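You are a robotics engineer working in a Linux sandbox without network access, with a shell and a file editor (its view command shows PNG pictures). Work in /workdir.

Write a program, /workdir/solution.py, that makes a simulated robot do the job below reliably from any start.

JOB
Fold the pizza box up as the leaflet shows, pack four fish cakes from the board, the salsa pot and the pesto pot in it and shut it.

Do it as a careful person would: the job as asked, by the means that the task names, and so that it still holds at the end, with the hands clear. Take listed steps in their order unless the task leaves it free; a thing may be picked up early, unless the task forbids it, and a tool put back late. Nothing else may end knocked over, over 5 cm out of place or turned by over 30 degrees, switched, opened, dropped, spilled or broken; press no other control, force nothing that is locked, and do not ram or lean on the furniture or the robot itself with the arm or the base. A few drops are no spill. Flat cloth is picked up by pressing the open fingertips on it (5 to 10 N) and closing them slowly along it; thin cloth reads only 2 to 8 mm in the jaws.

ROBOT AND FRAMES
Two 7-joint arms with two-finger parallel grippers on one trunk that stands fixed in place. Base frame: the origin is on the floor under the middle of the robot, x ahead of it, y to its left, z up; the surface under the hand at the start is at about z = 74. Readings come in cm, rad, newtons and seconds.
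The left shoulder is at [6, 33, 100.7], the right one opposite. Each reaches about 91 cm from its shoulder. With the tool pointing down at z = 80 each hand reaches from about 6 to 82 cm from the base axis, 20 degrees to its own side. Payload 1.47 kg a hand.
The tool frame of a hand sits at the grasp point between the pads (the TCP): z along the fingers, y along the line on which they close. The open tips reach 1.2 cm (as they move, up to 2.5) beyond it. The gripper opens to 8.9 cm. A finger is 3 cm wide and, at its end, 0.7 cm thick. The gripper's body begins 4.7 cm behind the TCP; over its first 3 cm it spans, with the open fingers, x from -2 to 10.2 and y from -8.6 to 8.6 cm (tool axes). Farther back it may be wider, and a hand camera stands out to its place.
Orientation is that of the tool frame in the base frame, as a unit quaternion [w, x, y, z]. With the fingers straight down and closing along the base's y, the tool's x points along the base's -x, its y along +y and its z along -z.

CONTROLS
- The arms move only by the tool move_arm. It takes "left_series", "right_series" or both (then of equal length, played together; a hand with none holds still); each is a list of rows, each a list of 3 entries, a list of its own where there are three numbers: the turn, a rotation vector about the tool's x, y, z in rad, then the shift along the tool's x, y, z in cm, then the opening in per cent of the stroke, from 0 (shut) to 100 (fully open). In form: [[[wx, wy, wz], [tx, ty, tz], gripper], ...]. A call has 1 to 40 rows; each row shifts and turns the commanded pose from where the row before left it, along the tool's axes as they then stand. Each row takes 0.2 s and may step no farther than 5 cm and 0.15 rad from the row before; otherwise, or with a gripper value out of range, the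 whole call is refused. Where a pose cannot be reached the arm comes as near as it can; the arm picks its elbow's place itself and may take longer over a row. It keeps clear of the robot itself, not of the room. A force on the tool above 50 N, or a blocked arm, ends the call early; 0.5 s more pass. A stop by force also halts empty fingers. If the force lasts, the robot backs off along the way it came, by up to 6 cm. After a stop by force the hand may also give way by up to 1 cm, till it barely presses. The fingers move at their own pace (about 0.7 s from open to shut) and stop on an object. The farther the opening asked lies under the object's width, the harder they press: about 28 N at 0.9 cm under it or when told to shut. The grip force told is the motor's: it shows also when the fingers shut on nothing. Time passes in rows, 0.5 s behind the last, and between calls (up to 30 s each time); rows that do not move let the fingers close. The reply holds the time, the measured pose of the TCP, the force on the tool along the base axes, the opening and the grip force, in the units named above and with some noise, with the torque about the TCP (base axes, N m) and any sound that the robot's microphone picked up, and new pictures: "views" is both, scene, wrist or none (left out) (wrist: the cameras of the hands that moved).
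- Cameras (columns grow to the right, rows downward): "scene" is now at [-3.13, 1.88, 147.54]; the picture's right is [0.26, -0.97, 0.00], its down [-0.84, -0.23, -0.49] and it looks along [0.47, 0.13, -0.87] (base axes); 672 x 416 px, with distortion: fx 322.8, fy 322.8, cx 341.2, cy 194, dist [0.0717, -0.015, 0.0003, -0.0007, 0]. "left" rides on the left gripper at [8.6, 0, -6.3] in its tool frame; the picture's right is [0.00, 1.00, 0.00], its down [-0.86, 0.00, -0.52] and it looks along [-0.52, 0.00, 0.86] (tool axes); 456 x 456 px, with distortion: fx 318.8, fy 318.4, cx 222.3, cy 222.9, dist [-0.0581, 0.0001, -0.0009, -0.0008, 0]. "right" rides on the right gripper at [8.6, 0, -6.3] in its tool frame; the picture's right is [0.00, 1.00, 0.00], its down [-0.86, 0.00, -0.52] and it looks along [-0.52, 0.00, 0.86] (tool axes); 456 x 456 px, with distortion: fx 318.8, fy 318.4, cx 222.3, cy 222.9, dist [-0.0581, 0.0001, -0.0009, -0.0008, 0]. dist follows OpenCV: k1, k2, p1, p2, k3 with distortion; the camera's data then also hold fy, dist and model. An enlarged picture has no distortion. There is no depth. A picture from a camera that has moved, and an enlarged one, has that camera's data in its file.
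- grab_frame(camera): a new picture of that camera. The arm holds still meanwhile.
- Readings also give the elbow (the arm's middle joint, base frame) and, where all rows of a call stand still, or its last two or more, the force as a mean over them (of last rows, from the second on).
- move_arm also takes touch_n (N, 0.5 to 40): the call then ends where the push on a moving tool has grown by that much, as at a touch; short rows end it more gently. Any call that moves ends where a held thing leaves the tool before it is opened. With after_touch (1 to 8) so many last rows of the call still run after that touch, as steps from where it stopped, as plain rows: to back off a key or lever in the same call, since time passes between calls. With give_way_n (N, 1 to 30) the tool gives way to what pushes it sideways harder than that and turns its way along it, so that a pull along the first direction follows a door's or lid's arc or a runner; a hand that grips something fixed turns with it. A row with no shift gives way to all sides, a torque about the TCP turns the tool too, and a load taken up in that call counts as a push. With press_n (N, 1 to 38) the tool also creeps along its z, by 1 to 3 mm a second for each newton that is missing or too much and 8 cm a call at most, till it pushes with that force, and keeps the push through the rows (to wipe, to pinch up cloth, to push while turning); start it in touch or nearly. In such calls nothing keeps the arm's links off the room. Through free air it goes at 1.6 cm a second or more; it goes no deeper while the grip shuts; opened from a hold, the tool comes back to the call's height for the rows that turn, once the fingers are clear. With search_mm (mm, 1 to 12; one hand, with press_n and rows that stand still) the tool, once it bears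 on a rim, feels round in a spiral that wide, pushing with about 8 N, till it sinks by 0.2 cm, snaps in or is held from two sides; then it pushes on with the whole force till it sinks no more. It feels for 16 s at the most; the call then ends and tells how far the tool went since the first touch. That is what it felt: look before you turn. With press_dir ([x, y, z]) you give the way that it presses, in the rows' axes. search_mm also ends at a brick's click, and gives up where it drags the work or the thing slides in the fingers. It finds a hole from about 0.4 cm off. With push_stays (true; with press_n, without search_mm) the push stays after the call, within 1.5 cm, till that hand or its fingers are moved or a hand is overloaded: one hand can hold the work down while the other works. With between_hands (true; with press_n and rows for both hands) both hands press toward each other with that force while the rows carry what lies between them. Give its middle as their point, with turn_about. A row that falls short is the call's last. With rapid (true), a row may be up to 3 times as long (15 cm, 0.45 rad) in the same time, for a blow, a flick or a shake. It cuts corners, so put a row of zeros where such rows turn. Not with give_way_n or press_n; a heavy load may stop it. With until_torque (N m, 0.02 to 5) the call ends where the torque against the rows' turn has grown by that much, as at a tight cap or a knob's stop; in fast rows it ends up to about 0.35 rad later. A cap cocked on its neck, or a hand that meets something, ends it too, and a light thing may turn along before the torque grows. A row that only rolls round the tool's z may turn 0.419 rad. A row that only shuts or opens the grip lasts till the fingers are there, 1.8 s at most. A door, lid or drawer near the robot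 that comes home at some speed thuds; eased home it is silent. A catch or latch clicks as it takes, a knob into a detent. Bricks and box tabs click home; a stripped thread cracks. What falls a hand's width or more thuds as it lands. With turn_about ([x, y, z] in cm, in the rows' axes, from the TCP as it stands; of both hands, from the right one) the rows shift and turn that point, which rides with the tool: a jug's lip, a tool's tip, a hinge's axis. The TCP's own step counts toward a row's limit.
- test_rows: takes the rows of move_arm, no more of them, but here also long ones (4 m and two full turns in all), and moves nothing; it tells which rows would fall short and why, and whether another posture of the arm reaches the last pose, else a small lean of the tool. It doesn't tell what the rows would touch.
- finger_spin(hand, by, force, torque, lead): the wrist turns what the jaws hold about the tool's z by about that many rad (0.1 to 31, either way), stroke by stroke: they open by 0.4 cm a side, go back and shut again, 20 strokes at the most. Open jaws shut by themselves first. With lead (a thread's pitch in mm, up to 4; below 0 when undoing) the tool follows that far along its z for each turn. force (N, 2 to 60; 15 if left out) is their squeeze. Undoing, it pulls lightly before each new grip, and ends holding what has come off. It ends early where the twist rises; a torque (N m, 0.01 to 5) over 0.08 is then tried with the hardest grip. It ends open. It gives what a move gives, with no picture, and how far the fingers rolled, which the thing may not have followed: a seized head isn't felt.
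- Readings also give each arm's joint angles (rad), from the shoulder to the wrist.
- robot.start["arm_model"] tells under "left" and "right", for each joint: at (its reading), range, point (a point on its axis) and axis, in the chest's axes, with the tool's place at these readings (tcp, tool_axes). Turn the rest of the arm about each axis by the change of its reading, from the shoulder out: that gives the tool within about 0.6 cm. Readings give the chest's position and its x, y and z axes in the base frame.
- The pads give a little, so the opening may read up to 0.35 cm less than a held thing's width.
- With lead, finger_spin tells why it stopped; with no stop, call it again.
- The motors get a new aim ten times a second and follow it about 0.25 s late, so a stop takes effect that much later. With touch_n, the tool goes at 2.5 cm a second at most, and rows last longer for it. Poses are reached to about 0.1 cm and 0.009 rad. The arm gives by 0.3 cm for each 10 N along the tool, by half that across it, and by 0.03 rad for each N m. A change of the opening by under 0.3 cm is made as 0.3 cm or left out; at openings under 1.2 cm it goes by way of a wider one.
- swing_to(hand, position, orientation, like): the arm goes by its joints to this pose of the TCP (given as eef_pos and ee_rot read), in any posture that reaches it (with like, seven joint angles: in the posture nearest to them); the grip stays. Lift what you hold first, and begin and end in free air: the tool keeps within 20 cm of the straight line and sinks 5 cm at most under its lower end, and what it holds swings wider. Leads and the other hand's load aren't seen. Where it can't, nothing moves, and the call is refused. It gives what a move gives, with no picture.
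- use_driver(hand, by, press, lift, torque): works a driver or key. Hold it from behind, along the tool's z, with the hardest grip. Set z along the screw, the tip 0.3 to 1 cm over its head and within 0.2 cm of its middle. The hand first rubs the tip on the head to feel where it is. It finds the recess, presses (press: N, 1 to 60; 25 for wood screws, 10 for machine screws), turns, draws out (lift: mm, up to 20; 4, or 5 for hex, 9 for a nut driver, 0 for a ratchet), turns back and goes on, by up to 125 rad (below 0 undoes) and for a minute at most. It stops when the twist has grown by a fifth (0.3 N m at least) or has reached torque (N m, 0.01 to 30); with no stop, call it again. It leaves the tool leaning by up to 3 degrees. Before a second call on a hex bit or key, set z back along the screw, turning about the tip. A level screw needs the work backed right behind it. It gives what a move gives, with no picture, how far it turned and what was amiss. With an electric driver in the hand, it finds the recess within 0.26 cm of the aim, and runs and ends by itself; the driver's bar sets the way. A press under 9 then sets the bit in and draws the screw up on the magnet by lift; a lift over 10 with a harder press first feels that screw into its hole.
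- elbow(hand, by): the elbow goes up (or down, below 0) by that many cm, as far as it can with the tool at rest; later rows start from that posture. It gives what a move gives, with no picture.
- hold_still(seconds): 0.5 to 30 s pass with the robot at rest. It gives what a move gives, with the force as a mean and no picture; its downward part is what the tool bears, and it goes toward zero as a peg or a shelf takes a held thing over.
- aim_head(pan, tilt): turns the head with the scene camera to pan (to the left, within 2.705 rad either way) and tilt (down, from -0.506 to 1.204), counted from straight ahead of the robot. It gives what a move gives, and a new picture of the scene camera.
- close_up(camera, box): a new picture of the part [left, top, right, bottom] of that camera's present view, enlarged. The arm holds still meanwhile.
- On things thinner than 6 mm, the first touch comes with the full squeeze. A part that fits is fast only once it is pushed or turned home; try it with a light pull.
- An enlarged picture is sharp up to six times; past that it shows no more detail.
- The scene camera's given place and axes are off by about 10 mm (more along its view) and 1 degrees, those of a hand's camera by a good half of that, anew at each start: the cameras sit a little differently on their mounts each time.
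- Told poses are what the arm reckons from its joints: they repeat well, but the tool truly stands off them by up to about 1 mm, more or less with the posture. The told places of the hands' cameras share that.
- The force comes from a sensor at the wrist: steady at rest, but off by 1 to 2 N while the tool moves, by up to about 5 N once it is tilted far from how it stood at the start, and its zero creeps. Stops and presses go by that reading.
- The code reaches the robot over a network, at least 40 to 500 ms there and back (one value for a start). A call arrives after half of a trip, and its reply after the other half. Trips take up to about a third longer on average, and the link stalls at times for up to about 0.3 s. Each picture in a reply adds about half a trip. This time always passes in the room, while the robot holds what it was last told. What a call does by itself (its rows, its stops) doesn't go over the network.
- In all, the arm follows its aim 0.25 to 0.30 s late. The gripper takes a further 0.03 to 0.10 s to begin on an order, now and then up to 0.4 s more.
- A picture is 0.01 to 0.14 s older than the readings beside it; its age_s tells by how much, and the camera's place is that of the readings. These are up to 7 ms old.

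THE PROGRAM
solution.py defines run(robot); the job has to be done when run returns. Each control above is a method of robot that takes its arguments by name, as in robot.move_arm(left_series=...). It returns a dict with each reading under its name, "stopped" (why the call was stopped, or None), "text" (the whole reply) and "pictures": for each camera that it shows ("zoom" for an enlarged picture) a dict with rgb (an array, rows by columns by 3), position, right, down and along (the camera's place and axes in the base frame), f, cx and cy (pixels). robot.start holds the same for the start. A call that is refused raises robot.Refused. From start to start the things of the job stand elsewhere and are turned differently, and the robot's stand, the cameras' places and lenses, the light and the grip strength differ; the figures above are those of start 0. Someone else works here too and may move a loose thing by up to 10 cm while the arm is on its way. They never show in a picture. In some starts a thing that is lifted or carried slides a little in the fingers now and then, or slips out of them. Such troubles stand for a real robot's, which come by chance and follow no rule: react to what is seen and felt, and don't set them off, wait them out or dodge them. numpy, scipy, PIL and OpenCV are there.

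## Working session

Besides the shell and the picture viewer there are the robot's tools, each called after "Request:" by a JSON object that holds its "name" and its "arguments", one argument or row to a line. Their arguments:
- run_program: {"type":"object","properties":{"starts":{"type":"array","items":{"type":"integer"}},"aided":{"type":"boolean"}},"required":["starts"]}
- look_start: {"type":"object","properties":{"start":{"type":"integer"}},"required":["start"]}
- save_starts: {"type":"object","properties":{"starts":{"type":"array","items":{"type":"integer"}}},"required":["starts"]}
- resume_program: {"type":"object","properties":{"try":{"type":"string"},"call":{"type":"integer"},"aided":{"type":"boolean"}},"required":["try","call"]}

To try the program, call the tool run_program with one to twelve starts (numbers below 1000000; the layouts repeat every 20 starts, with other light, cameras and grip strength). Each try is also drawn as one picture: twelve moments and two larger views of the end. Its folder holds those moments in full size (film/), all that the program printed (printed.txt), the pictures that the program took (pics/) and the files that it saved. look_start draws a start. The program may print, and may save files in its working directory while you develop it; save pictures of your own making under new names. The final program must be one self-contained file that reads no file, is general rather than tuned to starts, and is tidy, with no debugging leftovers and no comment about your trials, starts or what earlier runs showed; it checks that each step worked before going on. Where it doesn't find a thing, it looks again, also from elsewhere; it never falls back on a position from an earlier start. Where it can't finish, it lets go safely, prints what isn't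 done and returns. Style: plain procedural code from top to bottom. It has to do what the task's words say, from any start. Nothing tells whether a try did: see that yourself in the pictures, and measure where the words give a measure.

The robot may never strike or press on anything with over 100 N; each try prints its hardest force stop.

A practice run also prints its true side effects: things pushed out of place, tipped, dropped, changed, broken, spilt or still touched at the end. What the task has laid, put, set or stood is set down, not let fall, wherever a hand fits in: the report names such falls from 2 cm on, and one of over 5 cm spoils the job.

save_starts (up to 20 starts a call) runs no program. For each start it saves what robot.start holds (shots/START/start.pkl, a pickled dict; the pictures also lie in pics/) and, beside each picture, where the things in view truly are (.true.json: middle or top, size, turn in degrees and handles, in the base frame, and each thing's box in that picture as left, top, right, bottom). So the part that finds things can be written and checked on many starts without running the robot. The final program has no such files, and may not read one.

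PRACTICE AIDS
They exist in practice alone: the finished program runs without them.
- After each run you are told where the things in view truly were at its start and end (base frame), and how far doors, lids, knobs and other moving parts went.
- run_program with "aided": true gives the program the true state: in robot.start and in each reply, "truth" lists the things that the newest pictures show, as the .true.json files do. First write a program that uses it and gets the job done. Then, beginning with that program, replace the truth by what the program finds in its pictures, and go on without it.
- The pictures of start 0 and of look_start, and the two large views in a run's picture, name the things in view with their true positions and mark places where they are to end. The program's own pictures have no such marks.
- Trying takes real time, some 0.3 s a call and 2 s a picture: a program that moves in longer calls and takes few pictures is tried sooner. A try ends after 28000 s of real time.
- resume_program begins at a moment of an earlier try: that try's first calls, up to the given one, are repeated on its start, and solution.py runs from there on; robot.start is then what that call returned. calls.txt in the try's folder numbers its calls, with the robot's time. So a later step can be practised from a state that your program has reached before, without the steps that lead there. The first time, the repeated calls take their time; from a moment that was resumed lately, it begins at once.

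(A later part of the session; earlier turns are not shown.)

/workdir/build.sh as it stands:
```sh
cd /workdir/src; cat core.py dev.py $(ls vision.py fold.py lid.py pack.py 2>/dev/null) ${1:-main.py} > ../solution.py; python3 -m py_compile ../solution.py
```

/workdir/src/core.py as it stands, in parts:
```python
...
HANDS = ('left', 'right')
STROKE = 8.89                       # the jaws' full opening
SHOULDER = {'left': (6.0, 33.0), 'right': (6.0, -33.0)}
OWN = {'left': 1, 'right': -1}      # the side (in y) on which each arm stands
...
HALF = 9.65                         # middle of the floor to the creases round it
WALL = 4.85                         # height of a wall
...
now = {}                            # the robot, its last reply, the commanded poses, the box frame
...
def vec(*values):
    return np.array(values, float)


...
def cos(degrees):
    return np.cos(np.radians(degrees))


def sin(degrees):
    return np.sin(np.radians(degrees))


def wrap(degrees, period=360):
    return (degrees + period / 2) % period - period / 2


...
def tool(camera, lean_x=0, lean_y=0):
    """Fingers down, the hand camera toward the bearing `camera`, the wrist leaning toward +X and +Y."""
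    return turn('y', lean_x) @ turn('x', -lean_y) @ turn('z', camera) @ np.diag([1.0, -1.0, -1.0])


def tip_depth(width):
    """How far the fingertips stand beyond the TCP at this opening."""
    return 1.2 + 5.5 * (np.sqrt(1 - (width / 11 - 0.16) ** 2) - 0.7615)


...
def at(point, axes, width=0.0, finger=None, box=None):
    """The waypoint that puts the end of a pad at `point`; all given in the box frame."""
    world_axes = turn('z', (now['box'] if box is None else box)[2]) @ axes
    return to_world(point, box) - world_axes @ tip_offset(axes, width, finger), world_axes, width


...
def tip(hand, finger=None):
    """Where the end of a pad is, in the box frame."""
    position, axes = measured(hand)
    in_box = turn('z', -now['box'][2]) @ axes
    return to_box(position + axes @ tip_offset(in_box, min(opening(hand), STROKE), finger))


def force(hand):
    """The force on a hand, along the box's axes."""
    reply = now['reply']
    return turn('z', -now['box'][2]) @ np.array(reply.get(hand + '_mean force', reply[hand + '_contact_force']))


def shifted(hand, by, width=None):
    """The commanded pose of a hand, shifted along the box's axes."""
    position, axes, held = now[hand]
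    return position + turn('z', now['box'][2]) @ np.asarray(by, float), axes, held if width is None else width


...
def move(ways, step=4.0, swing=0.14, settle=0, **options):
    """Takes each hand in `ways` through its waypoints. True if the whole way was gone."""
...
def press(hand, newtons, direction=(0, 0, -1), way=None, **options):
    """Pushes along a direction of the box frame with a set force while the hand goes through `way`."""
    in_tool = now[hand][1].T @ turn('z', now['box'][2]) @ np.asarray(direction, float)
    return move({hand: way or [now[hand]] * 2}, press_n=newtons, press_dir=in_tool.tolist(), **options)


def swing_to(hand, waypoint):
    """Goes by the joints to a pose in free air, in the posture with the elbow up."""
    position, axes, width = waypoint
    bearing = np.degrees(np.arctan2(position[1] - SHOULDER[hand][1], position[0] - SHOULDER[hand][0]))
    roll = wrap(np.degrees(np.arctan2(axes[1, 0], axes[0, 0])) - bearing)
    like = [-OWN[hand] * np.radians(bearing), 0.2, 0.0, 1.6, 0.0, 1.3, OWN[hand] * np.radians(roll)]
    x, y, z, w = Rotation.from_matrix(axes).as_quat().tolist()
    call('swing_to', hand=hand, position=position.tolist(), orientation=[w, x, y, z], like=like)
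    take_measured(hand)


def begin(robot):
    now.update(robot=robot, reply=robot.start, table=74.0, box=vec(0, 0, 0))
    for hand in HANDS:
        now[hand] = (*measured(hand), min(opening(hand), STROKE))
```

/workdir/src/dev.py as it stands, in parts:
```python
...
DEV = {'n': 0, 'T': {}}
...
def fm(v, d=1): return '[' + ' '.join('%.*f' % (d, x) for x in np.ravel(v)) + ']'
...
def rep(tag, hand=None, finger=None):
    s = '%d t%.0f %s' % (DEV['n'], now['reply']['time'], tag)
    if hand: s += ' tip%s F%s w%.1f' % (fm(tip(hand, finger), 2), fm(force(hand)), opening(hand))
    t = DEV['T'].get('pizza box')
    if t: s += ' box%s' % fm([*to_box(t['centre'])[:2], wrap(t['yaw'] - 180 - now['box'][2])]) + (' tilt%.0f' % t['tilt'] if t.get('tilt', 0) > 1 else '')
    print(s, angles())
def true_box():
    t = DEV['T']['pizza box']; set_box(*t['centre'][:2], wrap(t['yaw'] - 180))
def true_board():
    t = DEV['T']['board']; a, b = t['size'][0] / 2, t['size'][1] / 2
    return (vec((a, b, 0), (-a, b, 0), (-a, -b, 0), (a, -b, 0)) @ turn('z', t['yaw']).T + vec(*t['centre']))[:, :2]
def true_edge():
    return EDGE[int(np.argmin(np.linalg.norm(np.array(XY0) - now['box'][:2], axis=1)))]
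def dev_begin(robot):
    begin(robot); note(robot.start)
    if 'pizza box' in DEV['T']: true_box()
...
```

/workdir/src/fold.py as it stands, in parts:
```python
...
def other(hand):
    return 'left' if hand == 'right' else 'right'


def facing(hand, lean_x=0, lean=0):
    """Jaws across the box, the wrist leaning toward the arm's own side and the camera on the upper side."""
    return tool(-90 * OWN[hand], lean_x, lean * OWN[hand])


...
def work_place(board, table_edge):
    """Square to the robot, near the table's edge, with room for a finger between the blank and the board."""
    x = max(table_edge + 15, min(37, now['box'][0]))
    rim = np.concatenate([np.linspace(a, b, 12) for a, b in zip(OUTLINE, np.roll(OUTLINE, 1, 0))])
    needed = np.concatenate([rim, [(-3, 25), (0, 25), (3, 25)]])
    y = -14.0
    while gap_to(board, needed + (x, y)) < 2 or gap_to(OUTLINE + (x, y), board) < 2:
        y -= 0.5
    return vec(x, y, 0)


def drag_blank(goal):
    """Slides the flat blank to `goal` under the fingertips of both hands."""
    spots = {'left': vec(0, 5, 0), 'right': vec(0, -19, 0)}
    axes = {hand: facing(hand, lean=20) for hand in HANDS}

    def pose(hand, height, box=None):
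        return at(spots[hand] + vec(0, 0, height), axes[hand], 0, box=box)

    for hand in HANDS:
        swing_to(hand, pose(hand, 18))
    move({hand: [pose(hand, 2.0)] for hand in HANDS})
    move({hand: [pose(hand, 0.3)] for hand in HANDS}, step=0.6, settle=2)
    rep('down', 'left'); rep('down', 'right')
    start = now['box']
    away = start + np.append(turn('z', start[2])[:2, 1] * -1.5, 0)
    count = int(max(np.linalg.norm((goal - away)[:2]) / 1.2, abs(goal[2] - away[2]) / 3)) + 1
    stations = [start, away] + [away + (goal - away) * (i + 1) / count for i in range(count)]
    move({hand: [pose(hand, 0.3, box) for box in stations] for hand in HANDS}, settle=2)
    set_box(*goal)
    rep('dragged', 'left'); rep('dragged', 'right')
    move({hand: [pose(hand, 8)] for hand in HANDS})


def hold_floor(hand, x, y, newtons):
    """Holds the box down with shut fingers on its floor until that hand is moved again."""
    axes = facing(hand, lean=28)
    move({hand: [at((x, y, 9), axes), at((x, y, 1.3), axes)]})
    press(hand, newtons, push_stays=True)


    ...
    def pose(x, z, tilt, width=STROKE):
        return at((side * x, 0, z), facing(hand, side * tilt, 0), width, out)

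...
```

Request:
{"name": "run_program", "arguments": {
  "starts": [0,14],
  "aided": true
}}

```text
start 0: the program crashed; ended at 0 s after 1 calls; force stops 0; side effects: none; picture: runs/018_start0/film.png
truly, at the start (base frame, cm): pizza box middle [36.3, -8.8, 74.1], turned -178.0 degrees; fish cake middle [44.7, 29.6, 76.2], turned 169.0 degrees; pizza box inside top [36.3, -9.0, 74.3], turned -178.0 degrees; fish cake middle [34.0, 35.1, 76.2], turned 19.0 degrees; fish cake middle [36.8, 26.9, 76.2], turned 119.0 degrees; fish cake middle [41.9, 37.8, 76.2], turned 69.0 degrees; salsa pot middle [39.7, 18.4, 76.5], turned -161.0 degrees; pesto pot middle [47.6, 21.1, 76.5], turned -141.0 degrees; pizza box left front ear middle [47.8, 3.9, 74.1], turned to -0.0 degrees (shut 90.0, open 0.0); pizza box left side middle [48.3, -8.4, 74.1], turned to 0.0 degrees (shut 90.0, open 0.0); pizza box front wall middle [35.8, 3.2, 74.1], turned to -0.0 degrees (shut 90.0, open 0.0); pizza box wall top middle [35.7, 6.0, 74.1], turned to -0.0 degrees (shut 90.0, open 0.0); pizza box inner wall middle [35.6, 8.7, 74.1], turned to 0.0 degrees (shut 90.0, open 0.0); pizza box left back ear middle [48.8, -20.4, 74.1], turned to 0.0 degrees (shut 90.0, open 0.0); pizza box back wall middle [36.8, -20.9, 74.1], turned to -0.0 degrees (shut 90.0, open 0.0); board middle [40.8, 28.1, 74.6], turned -161.0 degrees
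truly, at the end (base frame, cm): pizza box middle [36.3, -8.8, 74.1], turned -178.0 degrees; fish cake middle [44.7, 29.6, 76.2], turned 169.0 degrees; pizza box inside top [36.3, -9.0, 74.3], turned -178.0 degrees; fish cake middle [34.0, 35.1, 76.2], turned 19.0 degrees; fish cake middle [36.8, 26.9, 76.2], turned 119.0 degrees; fish cake middle [41.9, 37.8, 76.2], turned 69.0 degrees; salsa pot middle [39.7, 18.4, 76.5], turned -161.0 degrees; pesto pot middle [47.6, 21.1, 76.5], turned -141.0 degrees; pizza box left front ear middle [47.8, 3.9, 74.1], turned to -0.0 degrees (shut 90.0, open 0.0); pizza box left side middle [48.3, -8.4, 74.1], turned to 0.0 degrees (shut 90.0, open 0.0); pizza box front wall middle [35.8, 3.2, 74.1], turned to -0.0 degrees (shut 90.0, open 0.0); pizza box wall top middle [35.7, 6.0, 74.1], turned to -0.0 degrees (shut 90.0, open 0.0); pizza box inner wall middle [35.6, 8.7, 74.1], turned to 0.0 degrees (shut 90.0, open 0.0); pizza box left back ear middle [48.8, -20.4, 74.1], turned to 0.0 degrees (shut 90.0, open 0.0); pizza box back wall middle [36.8, -20.9, 74.1], turned to -0.0 degrees (shut 90.0, open 0.0); board middle [40.8, 28.1, 74.6], turned -161.0 degrees
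truly, parts that move: pizza box left front ear turns from 90 (shut) to 0 (open) degrees: -0 at the start, -0 to -0 on the way, -0 at the end; pizza box left side turns from 90 (shut) to 0 (open) degrees: 0 at the start, 0 to 0 on the way, 0 at the end; pizza box front wall turns from 90 (shut) to 0 (open) degrees: -0 at the start, -0 to -0 on the way, -0 at the end; pizza box wall top turns from 90 (shut) to 0 (open) degrees: -0 at the start, -0 to -0 on the way, -0 at the end; pizza box inner wall turns from 90 (shut) to 0 (open) degrees: 0 at the start, 0 to 0 on the way, 0 at the end; pizza box left back ear turns from 90 (shut) to 0 (open) degrees: 0 at the start, 0 to 0 on the way, 0 at the end; pizza box back wall turns from 90 (shut) to 0 (open) degrees: -0 at the start, -0 to -0 on the way, -0 at the end
from [36.3 -8.8 2.0] to [36.3 -14.5 0.0]
Traceback (most recent call last):
  File "solution.py", line 319, in run
    drag_blank(goal)
    ~~~~~~~~~~^^^^^^
  File "solution.py", line 262, in drag_blank
    swing_to(hand, pose(hand, 18))
    ~~~~~~~~^^^^^^^^^^^^^^^^^^^^^^
  File "solution.py", line 172, in swing_to
    call('swing_to', hand=hand, position=position.tolist(), orientation=[w, x, y, z], like=like)
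    ~~~~^^^^^^^^^^^^^^^^^^^^^^^^^^^^^^^^^^^^^^^^^^^^^^^^^^^^^^^^^^^^^^^^^^^^^^^^^^^^^^^^^^^^^^^^
  File "solution.py", line 195, in call
    r = _call(control, **k); DEV['n'] += 1; note(r)
  File "solution.py", line 113, in call
    reply = getattr(now['robot'], control)(**arguments)
Refused: it found no way there; nothing moved

start 14: the program crashed; ended at 0 s after 1 calls; force stops 0; side effects: none; picture: runs/018_start14/film.png
truly, at the start (base frame, cm): pizza box middle [47.9, -25.5, 74.1], turned 153.0 degrees; fish cake middle [51.5, 6.7, 76.2], turned -153.0 degrees; pizza box inside top [47.9, -25.7, 74.3], turned 153.0 degrees; fish cake middle [49.0, 14.7, 76.2], turned -103.0 degrees; fish cake middle [43.2, 4.2, 76.2], turned 107.0 degrees; fish cake middle [40.8, 12.2, 76.2], turned 157.0 degrees; salsa pot middle [60.1, 9.3, 76.5], turned -73.0 degrees; pesto pot middle [57.6, 17.3, 76.5], turned -53.0 degrees; board middle [50.4, 10.7, 74.6], turned -73.0 degrees; pizza box right side middle [37.2, -20.1, 74.1], turned to 0.0 degrees (shut 90.0, open 0.0); pizza box right front ear middle [42.7, -9.2, 74.1], turned to -0.0 degrees (shut 90.0, open 0.0); pizza box front wall middle [53.4, -14.7, 74.1], turned to -0.0 degrees (shut 90.0, open 0.0); pizza box wall top middle [54.6, -12.3, 74.1], turned to -0.0 degrees (shut 90.0, open 0.0); pizza box inner wall middle [55.8, -9.9, 74.1], turned to 0.0 degrees (shut 90.0, open 0.0); pizza box right back ear middle [31.8, -30.9, 74.1], turned to 0.0 degrees (shut 90.0, open 0.0); pizza box back wall middle [42.5, -36.3, 74.1], turned to -0.0 degrees (shut 90.0, open 0.0)
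truly, at the end (base frame, cm): pizza box middle [47.9, -25.5, 74.1], turned 153.0 degrees; fish cake middle [51.5, 6.7, 76.2], turned -153.0 degrees; pizza box inside top [47.9, -25.7, 74.3], turned 153.0 degrees; fish cake middle [49.0, 14.7, 76.2], turned -103.0 degrees; fish cake middle [43.2, 4.2, 76.2], turned 107.0 degrees; fish cake middle [40.8, 12.2, 76.2], turned 157.0 degrees; salsa pot middle [60.1, 9.3, 76.5], turned -73.0 degrees; pesto pot middle [57.6, 17.3, 76.5], turned -53.0 degrees; board middle [50.4, 10.7, 74.6], turned -73.0 degrees; pizza box right side middle [37.2, -20.1, 74.1], turned to 0.0 degrees (shut 90.0, open 0.0); pizza box right front ear middle [42.7, -9.2, 74.1], turned to -0.0 degrees (shut 90.0, open 0.0); pizza box front wall middle [53.4, -14.7, 74.1], turned to -0.0 degrees (shut 90.0, open 0.0); pizza box wall top middle [54.6, -12.3, 74.1], turned to -0.0 degrees (shut 90.0, open 0.0); pizza box inner wall middle [55.8, -9.9, 74.1], turned to 0.0 degrees (shut 90.0, open 0.0); pizza box right back ear middle [31.8, -30.9, 74.1], turned to 0.0 degrees (shut 90.0, open 0.0); pizza box back wall middle [42.5, -36.3, 74.1], turned to -0.0 degrees (shut 90.0, open 0.0)
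truly, parts that move: pizza box right side turns from 90 (shut) to 0 (open) degrees: 0 at the start, 0 to 0 on the way, 0 at the end; pizza box right front ear turns from 90 (shut) to 0 (open) degrees: -0 at the start, -0 to -0 on the way, -0 at the end; pizza box front wall turns from 90 (shut) to 0 (open) degrees: -0 at the start, -0 to -0 on the way, -0 at the end; pizza box wall top turns from 90 (shut) to 0 (open) degrees: -0 at the start, -0 to -0 on the way, -0 at the end; pizza box inner wall turns from 90 (shut) to 0 (open) degrees: 0 at the start, 0 to 0 on the way, 0 at the end; pizza box right back ear turns from 90 (shut) to 0 (open) degrees: 0 at the start, 0 to 0 on the way, 0 at the end; pizza box back wall turns from 90 (shut) to 0 (open) degrees: -0 at the start, -0 to -0 on the way, -0 at the end
from [47.9 -25.5 -27.0] to [44.0 -28.5 0.0]
Traceback (most recent call last):
  File "solution.py", line 319, in run
    drag_blank(goal)
    ~~~~~~~~~~^^^^^^
  File "solution.py", line 262, in drag_blank
    swing_to(hand, pose(hand, 18))
    ~~~~~~~~^^^^^^^^^^^^^^^^^^^^^^
  File "solution.py", line 172, in swing_to
    call('swing_to', hand=hand, position=position.tolist(), orientation=[w, x, y, z], like=like)
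    ~~~~^^^^^^^^^^^^^^^^^^^^^^^^^^^^^^^^^^^^^^^^^^^^^^^^^^^^^^^^^^^^^^^^^^^^^^^^^^^^^^^^^^^^^^^^
  File "solution.py", line 195, in call
    r = _call(control, **k); DEV['n'] += 1; note(r)
  File "solution.py", line 113, in call
    reply = getattr(now['robot'], control)(**arguments)
Refused: it found no way there; nothing moved
```

```bash
cd /workdir/src
python3 - <<'EOF'
import re
s=open('core.py').read()
a=s.index('def swing_to'); b=s.index('def begin')
s=s[:a]+'''def travel(goals, **options):
    """Takes the hands straight to their goals together, each wrist rolling the way that its joint allows."""
    def bearing(vector):
        return np.degrees(np.arctan2(vector[1], vector[0]))

    def lean_and_roll(axes):
        axis = np.cross((0, 0, -1), axes[:, 2])
        lean = axis / max(np.linalg.norm(axis), 1e-9) * np.arccos(np.clip(-axes[2, 2], -1, 1))
        return lean, bearing(Rotation.from_rotvec(-lean).apply(axes[:, 0]))

    plans, count = {}, 1
    for hand, (position, axes, width) in goals.items():
        (lean, roll), (new_lean, new_roll) = lean_and_roll(now[hand][1]), lean_and_roll(axes)
        swept = wrap(bearing(position[:2] - SHOULDER[hand]) - bearing(now[hand][0][:2] - SHOULDER[hand]))
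        joint = OWN[hand] * np.degrees(now['reply'][hand + '_joint angles'][6])
        by = wrap(joint + new_roll - roll - swept) - joint + swept
        plans[hand] = lean, new_lean, roll, by
        turned = np.radians(abs(by)) + np.linalg.norm(new_lean - lean)
        count = max(count, int(turned / 0.145) + 1, int(np.linalg.norm(position - now[hand][0]) / 4.5) + 1)
    ways = {hand: [(now[hand][0] + (goals[hand][0] - now[hand][0]) * t,
                    Rotation.from_rotvec(lean + (new_lean - lean) * t).as_matrix() @ tool(roll + by * t),
                    goals[hand][2]) for t in np.arange(1, count + 1) / count]
            for hand, (lean, new_lean, roll, by) in plans.items()}
    return move(ways, step=4.9, swing=0.149, **options)


'''+s[b:]
open('core.py','w').write(s)
s=open('fold.py').read()
s=s.replace("""    for hand in HANDS:
        swing_to(hand, pose(hand, 18))
""","""    travel({hand: pose(hand, 15) for hand in HANDS})
""")
open('fold.py','w').write(s)
EOF
sh ../build.sh
```

```text
(no output)
```

Request:
{"name": "run_program", "arguments": {
  "starts": [0,14],
  "aided": true
}}

```text
start 0: the program ran to its end; ended at 51 s after 24 calls; force stops 1, the hardest at 50 N; side effects: cake box is still touched; picture: runs/019_start0/film.png
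truly, at the start (base frame, cm): pizza box middle [36.3, -8.8, 74.1], turned -178.0 degrees; fish cake middle [44.7, 29.6, 76.2], turned 169.0 degrees; pizza box inside top [36.3, -9.0, 74.3], turned -178.0 degrees; fish cake middle [34.0, 35.1, 76.2], turned 19.0 degrees; fish cake middle [36.8, 26.9, 76.2], turned 119.0 degrees; fish cake middle [41.9, 37.8, 76.2], turned 69.0 degrees; salsa pot middle [39.7, 18.4, 76.5], turned -161.0 degrees; pesto pot middle [47.6, 21.1, 76.5], turned -141.0 degrees; pizza box left front ear middle [47.8, 3.9, 74.1], turned to -0.0 degrees (shut 90.0, open 0.0); pizza box left side middle [48.3, -8.4, 74.1], turned to 0.0 degrees (shut 90.0, open 0.0); pizza box front wall middle [35.8, 3.2, 74.1], turned to -0.0 degrees (shut 90.0, open 0.0); pizza box wall top middle [35.7, 6.0, 74.1], turned to -0.0 degrees (shut 90.0, open 0.0); pizza box inner wall middle [35.6, 8.7, 74.1], turned to 0.0 degrees (shut 90.0, open 0.0); pizza box left back ear middle [48.8, -20.4, 74.1], turned to 0.0 degrees (shut 90.0, open 0.0); pizza box back wall middle [36.8, -20.9, 74.1], turned to -0.0 degrees (shut 90.0, open 0.0); board middle [40.8, 28.1, 74.6], turned -161.0 degrees
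truly, at the end (base frame, cm): pizza box middle [37.2, -14.5, 74.1], turned -180.0 degrees; fish cake middle [44.7, 29.6, 76.2], turned 169.0 degrees; pizza box inside top [37.2, -14.7, 74.3], turned -180.0 degrees; fish cake middle [34.0, 35.1, 76.2], turned 19.0 degrees; fish cake middle [36.8, 26.9, 76.2], turned 119.0 degrees; fish cake middle [41.9, 37.8, 76.2], turned 69.0 degrees; salsa pot middle [39.7, 18.4, 76.5], turned -161.0 degrees; pesto pot middle [47.6, 21.1, 76.5], turned -141.0 degrees; pizza box left side middle [49.2, -14.5, 74.2], turned to 0.0 degrees (shut 90.0, open 0.0); pizza box back wall middle [37.2, -26.6, 74.1], turned to -0.0 degrees (shut 90.0, open 0.0); pizza box right side middle [25.1, -14.5, 74.2], turned to 0.7 degrees (shut 90.0, open 0.0); pizza box front wall middle [37.2, -2.4, 74.2], turned to 0.0 degrees (shut 90.0, open 0.0); pizza box wall top middle [37.2, 0.3, 74.2], turned to 0.0 degrees (shut 90.0, open 0.0); pizza box left front ear middle [49.2, -2.3, 74.2], turned to 0.0 degrees (shut 90.0, open 0.0); pizza box right back ear middle [25.1, -26.6, 74.2], turned to 0.0 degrees (shut 90.0, open 0.0); pizza box right front ear middle [25.1, -2.3, 74.2], turned to 0.0 degrees (shut 90.0, open 0.0)
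truly, parts that move: pizza box left front ear turns from 90 (shut) to 0 (open) degrees: -0 at the start, -0 to -0 on the way, 0 at the end; pizza box left side turns from 90 (shut) to 0 (open) degrees: 0 at the start, 0 to 0 on the way, 0 at the end; pizza box front wall turns from 90 (shut) to 0 (open) degrees: -0 at the start, -0 to -0 on the way, 0 at the end; pizza box wall top turns from 90 (shut) to 0 (open) degrees: -0 at the start, -0 to -0 on the way, 0 at the end; pizza box inner wall turns from 90 (shut) to 0 (open) degrees: 0 at the start, 0 to 0 on the way, 0 at the end; pizza box left back ear turns from 90 (shut) to 0 (open) degrees: 0 at the start, 0 to 0 on the way, 0 at the end; pizza box back wall turns from 90 (shut) to 0 (open) degrees: -0 at the start, -0 to -0 on the way, -0 at the end; pizza box lid turns from 90 (shut) to 0 (open) degrees: 0 at the start, 0 to 0 on the way, -0 at the end
from [36.3 -8.8 2.0] to [36.3 -14.5 0.0]
3 t11 down tip[-0.01 4.98 0.77] F[-2.7 2.7 10.3] w0.0 box[0.0 0.0 0.0] 
3 t11 down tip[-0.03 -19.04 0.74] F[-4.1 0.3 12.7] w0.0 box[0.0 0.0 0.0] 
4 t13 dragged tip[0.14 5.07 0.80] F[-0.1 4.8 10.1] w0.0 box[0.3 0.5 1.0] 
4 t13 dragged tip[0.20 -18.96 0.78] F[1.3 2.7 10.5] w0.0 box[0.3 0.5 1.0] 
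5 t14 up box[0.2 0.5 0.0] 
7 t17 held tip[-2.99 -0.11 0.97] F[-1.9 2.8 9.8] w0.0 box[0.1 -0.2 0.0] 
9 t21 table tip[15.48 -0.09 0.09] F[0.3 -0.1 0.1] w8.9 box[0.1 -0.2 0.0] 
10 t22 edge tip[14.51 -0.07 0.21] F[0.6 -0.5 0.8] w8.9 box[0.1 -0.2 0.0] 
11 t26 lift tip[11.28 -0.53 1.73] F[13.5 -2.6 -20.4] w8.3 box[-0.1 -0.6 1.0] 
12 t28 90 tip[9.43 0.44 4.29] F[0.2 -0.3 -0.0] w4.0 box[0.3 -0.6 0.0] 
13 t30 over tip[6.87 0.60 4.08] F[12.5 -1.4 14.8] w3.0 box[0.3 -0.6 0.0] 
14 t32 free tip[12.34 0.41 9.64] F[0.2 -0.6 -0.2] w7.0 box[0.3 -0.6 0.0] 
17 t37 held tip[2.62 0.31 0.98] F[3.2 -0.6 2.3] w0.0 box[0.0 0.0 0.0] 
  ! 18 stopped in row 6 (left hand): the force on the tool passed its limit at 50 N (the readings are from after the stop); the commanded pose is now the measured one
19 t40 table tip[-15.58 -0.03 0.06] F[-0.6 2.1 4.1] w8.9 box[0.0 0.1 0.0] 
20 t41 edge tip[-14.60 -0.03 0.06] F[-1.5 0.3 2.9] w8.9 box[0.0 0.1 0.0] 
21 t44 lift tip[-11.87 0.12 1.83] F[-9.0 0.7 -6.5] w8.6 box[0.4 0.1 0.0] 
22 t46 90 tip[-9.19 -0.14 4.15] F[-0.0 -0.1 -0.2] w4.0 box[0.4 0.1 0.0] 
23 t48 over tip[-6.31 -0.72 3.72] F[-15.9 5.7 16.8] w3.0 box[0.7 0.0 0.0] 
24 t50 free tip[-12.02 -0.07 9.57] F[-0.1 -0.2 -0.1] w7.0 box[0.5 0.1 0.0]

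start 14: the program ran to its end; ended at 52 s after 24 calls; force stops 1, the hardest at 50 N; side effects: cake box is still touched; picture: runs/019_start14/film.png
truly, at the start (base frame, cm): pizza box middle [47.9, -25.5, 74.1], turned 153.0 degrees; fish cake middle [51.5, 6.7, 76.2], turned -153.0 degrees; pizza box inside top [47.9, -25.7, 74.3], turned 153.0 degrees; fish cake middle [49.0, 14.7, 76.2], turned -103.0 degrees; fish cake middle [43.2, 4.2, 76.2], turned 107.0 degrees; fish cake middle [40.8, 12.2, 76.2], turned 157.0 degrees; salsa pot middle [60.1, 9.3, 76.5], turned -73.0 degrees; pesto pot middle [57.6, 17.3, 76.5], turned -53.0 degrees; board middle [50.4, 10.7, 74.6], turned -73.0 degrees; pizza box right side middle [37.2, -20.1, 74.1], turned to 0.0 degrees (shut 90.0, open 0.0); pizza box right front ear middle [42.7, -9.2, 74.1], turned to -0.0 degrees (shut 90.0, open 0.0); pizza box front wall middle [53.4, -14.7, 74.1], turned to -0.0 degrees (shut 90.0, open 0.0); pizza box wall top middle [54.6, -12.3, 74.1], turned to -0.0 degrees (shut 90.0, open 0.0); pizza box inner wall middle [55.8, -9.9, 74.1], turned to 0.0 degrees (shut 90.0, open 0.0); pizza box right back ear middle [31.8, -30.9, 74.1], turned to 0.0 degrees (shut 90.0, open 0.0); pizza box back wall middle [42.5, -36.3, 74.1], turned to -0.0 degrees (shut 90.0, open 0.0)
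truly, at the end (base frame, cm): pizza box middle [47.4, -28.6, 74.1], turned 169.0 degrees; fish cake middle [51.5, 6.7, 76.2], turned -153.0 degrees; pizza box inside top [47.4, -28.8, 74.3], turned 169.0 degrees; fish cake middle [49.0, 14.7, 76.2], turned -103.0 degrees; fish cake middle [43.2, 4.2, 76.2], turned 107.0 degrees; fish cake middle [40.8, 12.2, 76.2], turned 157.0 degrees; salsa pot middle [60.1, 9.3, 76.5], turned -73.0 degrees; pesto pot middle [57.6, 17.3, 76.5], turned -53.0 degrees; pizza box left side middle [59.2, -30.9, 74.2], turned to 0.0 degrees (shut 90.0, open 0.0); pizza box right side middle [35.6, -26.3, 74.2], turned to 0.8 degrees (shut 90.0, open 0.0); pizza box back wall middle [45.1, -40.5, 74.1], turned to 0.0 degrees (shut 90.0, open 0.0); pizza box front wall middle [49.7, -16.7, 74.2], turned to 0.0 degrees (shut 90.0, open 0.0); pizza box wall top middle [50.2, -14.0, 74.2], turned to 0.0 degrees (shut 90.0, open 0.0); pizza box left front ear middle [61.6, -18.9, 74.2], turned to 0.0 degrees (shut 90.0, open 0.0); pizza box right back ear middle [33.3, -38.1, 74.2], turned to 0.0 degrees (shut 90.0, open 0.0); pizza box right front ear middle [37.9, -14.3, 74.2], turned to 0.0 degrees (shut 90.0, open 0.0)
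truly, parts that move: pizza box right side turns from 90 (shut) to 0 (open) degrees: 0 at the start, 0 to 0.8 on the way, 0.8 at the end; pizza box right front ear turns from 90 (shut) to 0 (open) degrees: -0 at the start, -0 to -0 on the way, 0 at the end; pizza box front wall turns from 90 (shut) to 0 (open) degrees: -0 at the start, -0 to -0 on the way, 0 at the end; pizza box wall top turns from 90 (shut) to 0 (open) degrees: -0 at the start, -0 to -0 on the way, 0 at the end; pizza box inner wall turns from 90 (shut) to 0 (open) degrees: 0 at the start, 0 to 0 on the way, -0 at the end; pizza box right back ear turns from 90 (shut) to 0 (open) degrees: 0 at the start, 0 to 0 on the way, 0 at the end; pizza box back wall turns from 90 (shut) to 0 (open) degrees: -0 at the start, -0 to -0 on the way, 0 at the end; pizza box lid turns from 90 (shut) to 0 (open) degrees: 0 at the start, 0 to 0 on the way, -0 at the end
from [47.9 -25.5 -27.0] to [44.0 -28.5 0.0]
3 t8 down tip[-0.00 4.96 0.78] F[-2.6 0.8 6.1] w0.0 box[0.1 0.0 0.0] 
3 t8 down tip[-0.01 -19.03 0.73] F[-5.7 -0.3 17.0] w0.0 box[0.1 0.0 0.0] 
4 t11 dragged tip[0.27 4.95 0.79] F[2.5 0.7 5.6] w0.0 box[2.7 0.3 -11.0] 
4 t11 dragged tip[-0.13 -19.01 0.74] F[-6.4 0.6 14.1] w0.0 box[2.7 0.3 -11.0] 
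5 t13 up box[2.7 0.3 -11.0] 
7 t16 held tip[-2.96 -0.16 0.97] F[-1.3 1.5 6.0] w0.0 box[0.1 -0.2 0.0] 
9 t20 table tip[15.44 -0.03 0.08] F[-0.2 0.0 -0.2] w8.9 box[0.4 -0.4 0.0] 
10 t22 edge tip[14.37 0.04 0.30] F[0.5 0.3 1.3] w8.9 box[0.4 -0.4 0.0] 
11 t25 lift tip[10.71 -0.63 1.71] F[12.4 -3.2 -21.2] w8.3 box[0.3 -0.8 0.0] 
12 t27 90 tip[9.40 0.62 4.32] F[-0.4 -0.0 -0.2] w4.0 box[1.0 -0.4 0.0] 
13 t29 over tip[6.91 0.61 4.19] F[15.3 0.1 18.5] w3.0 box[0.8 -0.5 0.0] 
14 t31 free tip[12.28 0.59 9.60] F[-0.1 -0.0 0.1] w7.0 box[0.8 -0.5 0.0] 
17 t37 held tip[2.69 0.51 1.00] F[0.3 -0.4 2.0] w0.0 box[0.0 0.0 0.0] 
  ! 18 stopped in row 6 (left hand): the force on the tool passed its limit at 50 N (the readings are from after the stop); the commanded pose is now the measured one
19 t40 table tip[-15.50 0.09 0.03] F[-0.7 2.1 4.1] w8.9 box[0.1 0.1 0.0] 
20 t42 edge tip[-14.67 -0.09 0.05] F[-1.9 0.6 3.9] w8.9 box[0.1 0.1 0.0] 
21 t45 lift tip[-11.83 -0.13 1.78] F[-8.8 1.7 -3.4] w8.6 box[0.5 -0.0 0.0] 
22 t47 90 tip[-9.33 0.06 4.21] F[-0.1 -0.1 0.4] w4.0 box[0.4 0.1 0.0] 
23 t49 over tip[-6.16 -0.52 3.55] F[-13.4 4.7 11.1] w3.0 box[0.7 -0.1 0.0] 
24 t52 free tip[-12.23 0.12 9.56] F[0.0 -0.2 0.3] w7.1 box[0.5 0.1 0.0]
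```

View /workdir/runs/019_start0/film.png

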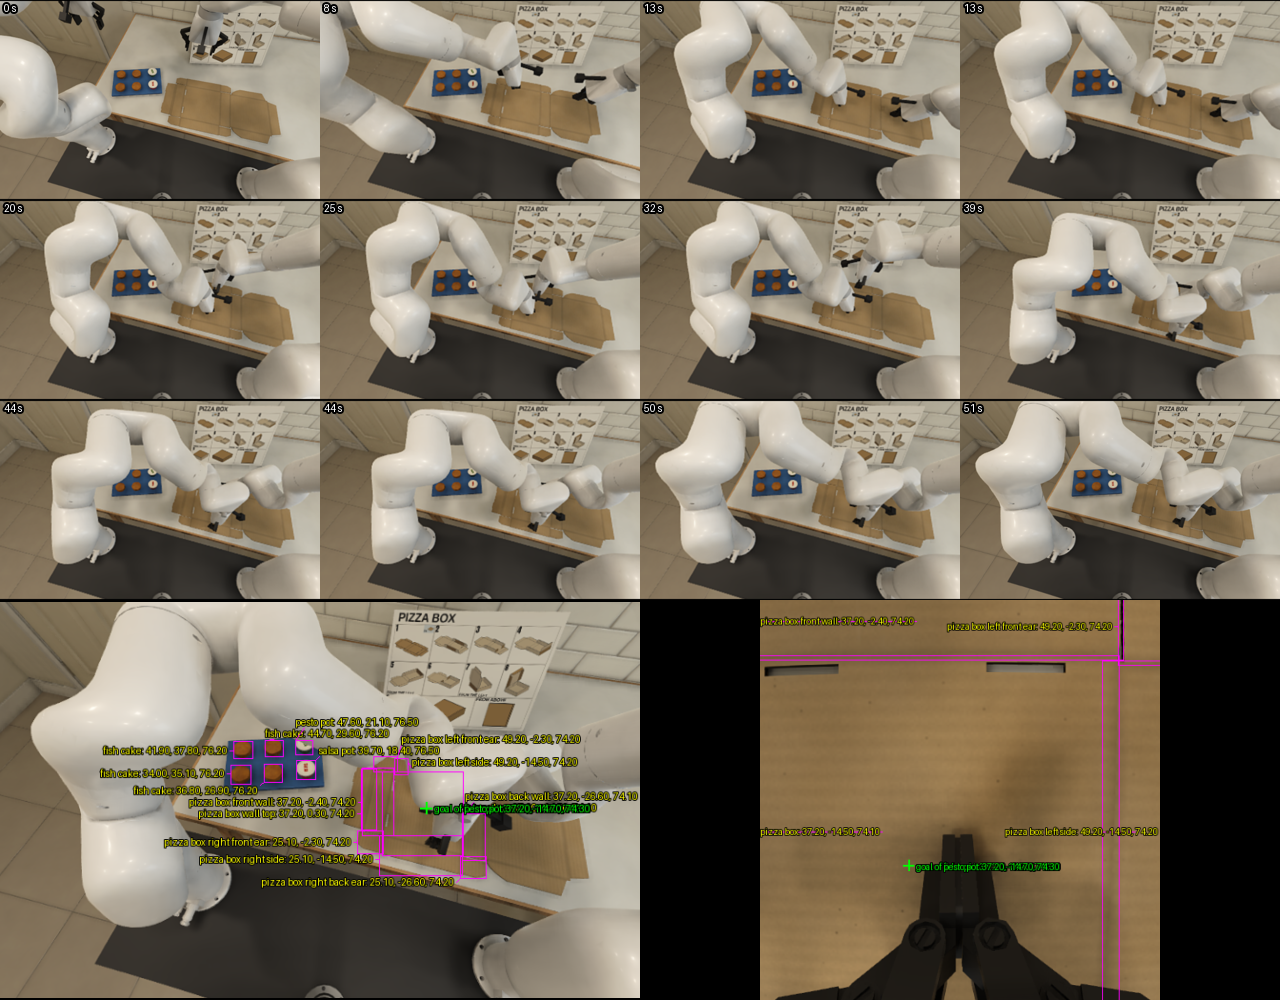

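```bash
cd /workdir; awk '/^# 7 /,/^# 12 /' runs/019_start0/log.txt | grep -v -E "chest|head pan|allow|elbow|finger_force" | cut -c1-220
```

```text
# 7 move_arm {'press_n': 28, 'press_dir': [-0.4694715627858908, -1.0424362768233015e-16, 0.882947592858927], 'push_stays': True} {'left_series': 2}
time: 16.8
left_eef_pos: [33.51, -12.96, 77.12]
left_ee_rot: [-0.171, -0.684, 0.688, -0.172]
left_contact_force: [-3.6, 4.7, 17.2]
left_mean force: [-1.94, 2.76, 9.81]
left_still pressing with: 28
left_ft_torque: [0.19, 0.09, 0.02]
left_grip_width: 0.0
left_joint angles: [0.463, 0.485, 0.583, 2.29, 0.635, 0.04, -1.269]
right_eef_pos: [36.18, -34.31, 84.37]
right_ee_rot: [-0.123, 0.697, 0.696, 0.122]
right_contact_force: [-0.1, -0.2, 0.5]
right_mean force: [0.01, -0.13, 0.54]
right_ft_torque: [-0.02, -0.01, -0.01]
right_grip_width: 0.0
right_joint angles: [0.0, -0.3, -0.248, 2.742, 0.372, 0.81, -2.075]

# 8 move_arm {} {'right_series': 8}
time: 19.8
left_eef_pos: [33.54, -13.01, 77.1]
left_ee_rot: [-0.171, -0.684, 0.688, -0.173]
left_contact_force: [-5.7, 7.7, 26.4]
left_still pressing with: 28
left_ft_torque: [0.26, 0.14, 0.0]
left_grip_width: 0.0
left_joint angles: [0.464, 0.487, 0.581, 2.288, 0.634, 0.037, -1.269]
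right_eef_pos: [47.68, -14.03, 76.53]
right_ee_rot: [-0.016, 0.709, 0.704, -0.017]
right_contact_force: [-0.2, -0.2, 0.0]
right_ft_torque: [0.04, -0.03, 0.0]
right_grip_width: 8.89
right_joint angles: [0.274, 0.344, 0.143, 2.248, -0.054, 0.599, -1.108]

# 9 move_arm {} {'right_series': 4}
time: 21.3
left_eef_pos: [33.56, -13.03, 77.1]
left_ee_rot: [-0.171, -0.684, 0.688, -0.174]
left_contact_force: [-5.7, 7.4, 26.5]
left_mean force: [-5.67, 7.52, 26.38]
left_still pressing with: 28
left_ft_torque: [0.27, 0.12, 0.02]
left_grip_width: 0.0
left_joint angles: [0.464, 0.487, 0.583, 2.288, 0.634, 0.037, -1.269]
right_eef_pos: [47.6, -14.06, 75.5]
right_ee_rot: [-0.016, 0.709, 0.704, -0.018]
right_contact_force: [0.4, -0.1, 0.2]
right_mean force: [0.32, -0.09, 0.12]
right_ft_torque: [0.03, 0.06, 0.0]
right_grip_width: 8.89
right_joint angles: [0.278, 0.368, 0.14, 2.25, -0.061, 0.572, -1.103]

# 10 move_arm {'press_n': 14, 'press_dir': [-2.2174030051104717e-16, -0.9986295347545738, 0.052335956242943835]} {'right_series': 2}
time: 22.4
left_eef_pos: [33.57, -13.03, 77.1]
left_ee_rot: [-0.171, -0.684, 0.688, -0.174]
left_contact_force: [-5.7, 7.5, 26.4]
left_mean force: [-5.6, 7.41, 26.41]
left_still pressing with: 28
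left_ft_torque: [0.26, 0.11, 0.01]
left_grip_width: 0.0
left_joint angles: [0.464, 0.487, 0.583, 2.288, 0.634, 0.037, -1.269]
right_eef_pos: [46.62, -14.04, 75.6]
right_ee_rot: [-0.015, 0.709, 0.704, -0.016]
right_contact_force: [1.4, -0.5, 2.0]
right_mean force: [0.64, -0.45, 0.85]
right_ft_torque: [0.02, -0.04, -0.03]
right_grip_width: 8.89
right_joint angles: [0.281, 0.342, 0.145, 2.29, -0.059, 0.555, -1.093]

# 11 move_arm {'press_n': 14, 'press_dir': [-0.007042606064610902, -0.9990127936338205, 0.04386159887382381]} {'right_series': 12}
time: 25.5
left_eef_pos: [33.16, -13.44, 77.15]
left_ee_rot: [-0.159, -0.676, 0.692, -0.195]
left_contact_force: [-11.8, 4.7, 27.5]
left_mean force: [-12.04, 4.68, 27.73]
left_still pressing with: 28
left_ft_torque: [-0.12, -1.42, 0.11]
left_grip_width: 0.0
left_joint angles: [0.469, 0.497, 0.607, 2.307, 0.637, -0.045, -1.281]
right_eef_pos: [43.65, -14.46, 77.27]
right_ee_rot: [-0.009, 0.712, 0.702, -0.012]
right_contact_force: [13.5, -2.5, -20.2]
right_mean force: [13.47, -2.63, -20.37]
right_ft_torque: [-0.03, -0.67, -0.02]
right_grip_width: 8.35
right_joint angles: [0.288, 0.222, 0.162, 2.409, -0.049, 0.545, -1.066]

# 12 move_arm {} {'right_series': 7}
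```

```bash
cd /workdir/src
cat >> dev.py <<'EOF'
def hand_boxes(w):
    d = tip_depth(w); k = 5.3 + 3.3 * w / 8.89; B = []
    for s in (1, -1):
        for (y0, y1, z0, z1) in ((w / 2, w / 2 + .6, d - .9, d), (w / 2, w / 2 + 1.33, d - 4.05, d - .9), (w / 2, (w / 2 + 1.33 + k) / 2, d - 5.2, d - 3.6), (w / 4, k, -7.0, d - 5.2)):
            B.append(((-1.6, min(s * y0, s * y1), z0), (1.6, max(s * y0, s * y1), z1)))
    B += [((-2.2, -5.2, -7.7), (2.2, 5.2, -4.9)), ((-3.7, -5.2, -15), (3.7, 5.2, -7.7)), ((-6, -1.5, -12.5), (-3.3, 1.5, -8)), ((3, -.7, -10), (8, .7, -7)), ((7, -1.7, -9.5), (10.4, 1.7, -5)), ((-4.5, -4.5, -27), (4.5, 4.5, -15))]
    return np.array(B)
_G = np.array([(a, b, c) for a in np.linspace(0, 1, 5) for b in np.linspace(0, 1, 5) for c in np.linspace(0, 1, 5) if {a, b, c} & {0, 1}])
def hand_points(wp):
    B = hand_boxes(wp[2]); return (B[:, None, 0] + _G[None] * (B[:, None, 1] - B[:, None, 0])).reshape(-1, 3) @ wp[1].T + wp[0]
def sdist(P, wp):
    B = hand_boxes(wp[2]); q = ((P - wp[0]) @ wp[1])[:, None]
    e = np.maximum(B[None, :, 0] - q, q - B[None, :, 1]); return np.linalg.norm(np.maximum(e, 0), axis=2) + np.minimum(e.max(2), 0)
def clear(a, b):
    if np.linalg.norm(a[0] - b[0]) > 35: return 20
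    return min(sdist(hand_points(a), b).min(), sdist(hand_points(b), a).min())
_move = move
def move(ways, **k):
    n = max(len(w) for w in ways.values()); worst = 99
    for i in sorted(set(list(range(0, n, max(1, n // 6))) + [n - 1])):
        wp = [ways[h][min(i, len(ways[h]) - 1)] if h in ways else now[h] for h in HANDS]
        worst = min(worst, clear(*wp))
    if worst < 0.8: print('  ! hands %.1f apart in call %d' % (worst, DEV['n'] + 1))
    return _move(ways, **k)
EOF
cat > /tmp/t.py <<'EOF'
import os; os.chdir('/tmp')
exec(open('/workdir/src/core.py').read()+open('/workdir/src/dev.py').read()+open('/workdir/src/fold.py').read())
now.update(table=74.0,box=vec(40,-15,0))
for hx,hy,lx,ly,ll,yy in [(-3,0,0,28,0,0),(-4,0,-10,28,0,0),(-4,0,-15,25,0,0),(-4,1,-15,25,0,-1),(-5,0,-15,20,0,0),(-4,0,-20,15,0,0),(-4,0,-10,28,15,0),(-4,1.5,-10,28,0,-1.5),(-5,2,-10,20,0,-1)]:
    H=at((hx,hy,0.3+1.6*sin(ly)),facing('left',lx,ly))
    o=[]
    for x,z,t,w in ((15.5,0,3,8.89),(13.5,2.5,3,8.89),(9.8,3.5,3,4),(6.3,2.2,3,3),(6.3,2.2,10,2)):
        o.append(clear(H,at((x,yy,z),facing('right',t,ll),w,(1,0,0))))
    print((hx,hy,lx,ly,ll,yy),fm(o))
EOF
python3 /tmp/t.py
```

```text
(-3, 0, 0, 28, 0, 0) [0.5 -0.2 -0.1 -1.5 -0.5]
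(-4, 0, -10, 28, 0, 0) [2.4 0.6 1.4 -0.1 0.2]
(-4, 0, -15, 25, 0, 0) [3.0 1.2 1.9 -0.6 0.8]
(-4, 1, -15, 25, 0, -1) [3.3 1.7 2.5 1.2 1.6]
(-5, 0, -15, 20, 0, 0) [3.9 2.2 2.9 0.0 1.8]
(-4, 0, -20, 15, 0, 0) [3.5 1.8 2.6 -0.4 1.4]
(-4, 0, -10, 28, 15, 0) [2.7 1.5 2.0 0.6 1.5]
(-4, 1.5, -10, 28, 0, -1.5) [3.5 2.7 3.2 1.2 2.7]
(-5, 2, -10, 20, 0, -1) [3.9 2.5 3.1 1.6 2.3]
```

```bash
cd /workdir/src
python3 - <<'EOF'
s=open('fold.py').read()
s=s.replace("x = max(table_edge + 15, min(37, now['box'][0]))","x = max(table_edge + 18, 36)")
s=s.replace("spots = {'left': vec(0, 5, 0), 'right': vec(0, -19, 0)}","spots = {'left': vec(0, 6, 0), 'right': vec(2, -28, 0)}")
s=s.replace("""    move({hand: [pose(hand, 0.3)] for hand in HANDS}, step=0.6, settle=2)
""","""    move({hand: [pose(hand, 0.5)] for hand in HANDS}, step=0.6, settle=2)
    depth = {hand: 0.5 - 0.04 * (11 - force(hand)[2]) for hand in HANDS}
""")
s=s.replace("pose(hand, 0.3, box) for box in stations","pose(hand, depth[hand], box) for box in stations")
a=s.index('def hold_floor')
s=s[:a]+'''def hold_floor(hand, x, y, lean_x, newtons):
    """Holds the box down with shut fingers on its floor until that hand is moved again."""
    axes = facing(hand, lean_x, 22)
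    move({hand: [at((x, y, 9), axes), at((x, y, 1.3), axes)]})
    press(hand, newtons, push_stays=True)


def fold_side(side):
    """Folds the far (+1) or the near (-1) side wall well past upright, so that it springs back to nearly so."""
    hand = 'right' if side > 0 else 'left'
    out = vec(side, 0, 0)

    def pose(x, z, tilt, width=STROKE):
        return at((side * x, 1.5 * OWN[hand], z), facing(hand, side * tilt, 0), width, out)

    edge = HALF + WALL
    travel({hand: pose(edge + 1.2, 9, 3), other(hand): at((-4 * side, -1.5 * OWN[hand], 9), facing(other(hand), -12 * side, 22))})
    hold_floor(other(hand), -4 * side, -1.5 * OWN[hand], -12 * side, 28)
    move({hand: [pose(edge + 1.2, 0.8, 3)]})
    move({hand: [pose(edge + 1.2, -0.15, 3)]}, step=0.5, settle=2)
    rep('held', other(hand))
    rep('table', hand, out)
    z = -0.15 - 0.04 * (5 - force(hand)[2])
    move({hand: [pose(edge + 1.2, z, 3), pose(edge + 0.5, z, 3), pose(edge - 0.2, z, 3), pose(edge - 0.7, z, 3)]}, settle=2)
    rep('edge', hand, out)
    x = edge - 0.7 - 0.07 * (14 - side * force(hand)[0])
    move({hand: [pose(x, z, 3)]}, settle=2)
    rep('edge', hand, out)
    hinge = side * tip(hand, out)[0] - WALL
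    press(hand, 14, -out, [shifted(hand, (0, 0, h)) for h in np.arange(0.3, 2.8, 0.3)], settle=2)
    rep('lift', hand, out)

    def arc(angle, radius, width=2.5):
        return pose(hinge + radius * cos(angle) + 0.15 * sin(angle), 0.15 + radius * sin(angle) - 0.15 * cos(angle), np.interp(angle, (40, 90), (3, 10)), width)

    move({hand: [arc(a, r, w) for a, r, w in ((44, 3.9, 8), (54, 3.6, 7), (65, 3.5, 6), (77, 3.5, 5), (90, 3.5, 4))]}, settle=2)
    rep('90', hand, out)
    move({hand: [arc(a, r) for a, r in ((105, 3.6), (120, 3.8), (133, 3.9), (143, 3.9), (150, 3.9))]}, settle=2)
    rep('over', hand, out)
    move({hand: [arc(a, 3.8, w) for a, w in ((130, 3), (110, 4), (90, 5), (60, 7))] + [pose(hinge + 3, 9, 3, 7)]})
    rep('free', hand, out)
    move({other(hand): [shifted(other(hand), (0, 0, 9))]})

'''
open('fold.py','w').write(s)
EOF
cat > main.py <<'EOF'
def run(robot):
    dev_begin(robot)
    goal = work_place(true_board(), true_edge())
    print('from', fm(now['box']), 'to', fm(goal))
    drag_blank(goal)
    true_box()
    fold_side(1)
    true_box()
    fold_side(-1)
EOF
sh ../build.sh
```

```text
(no output)
```

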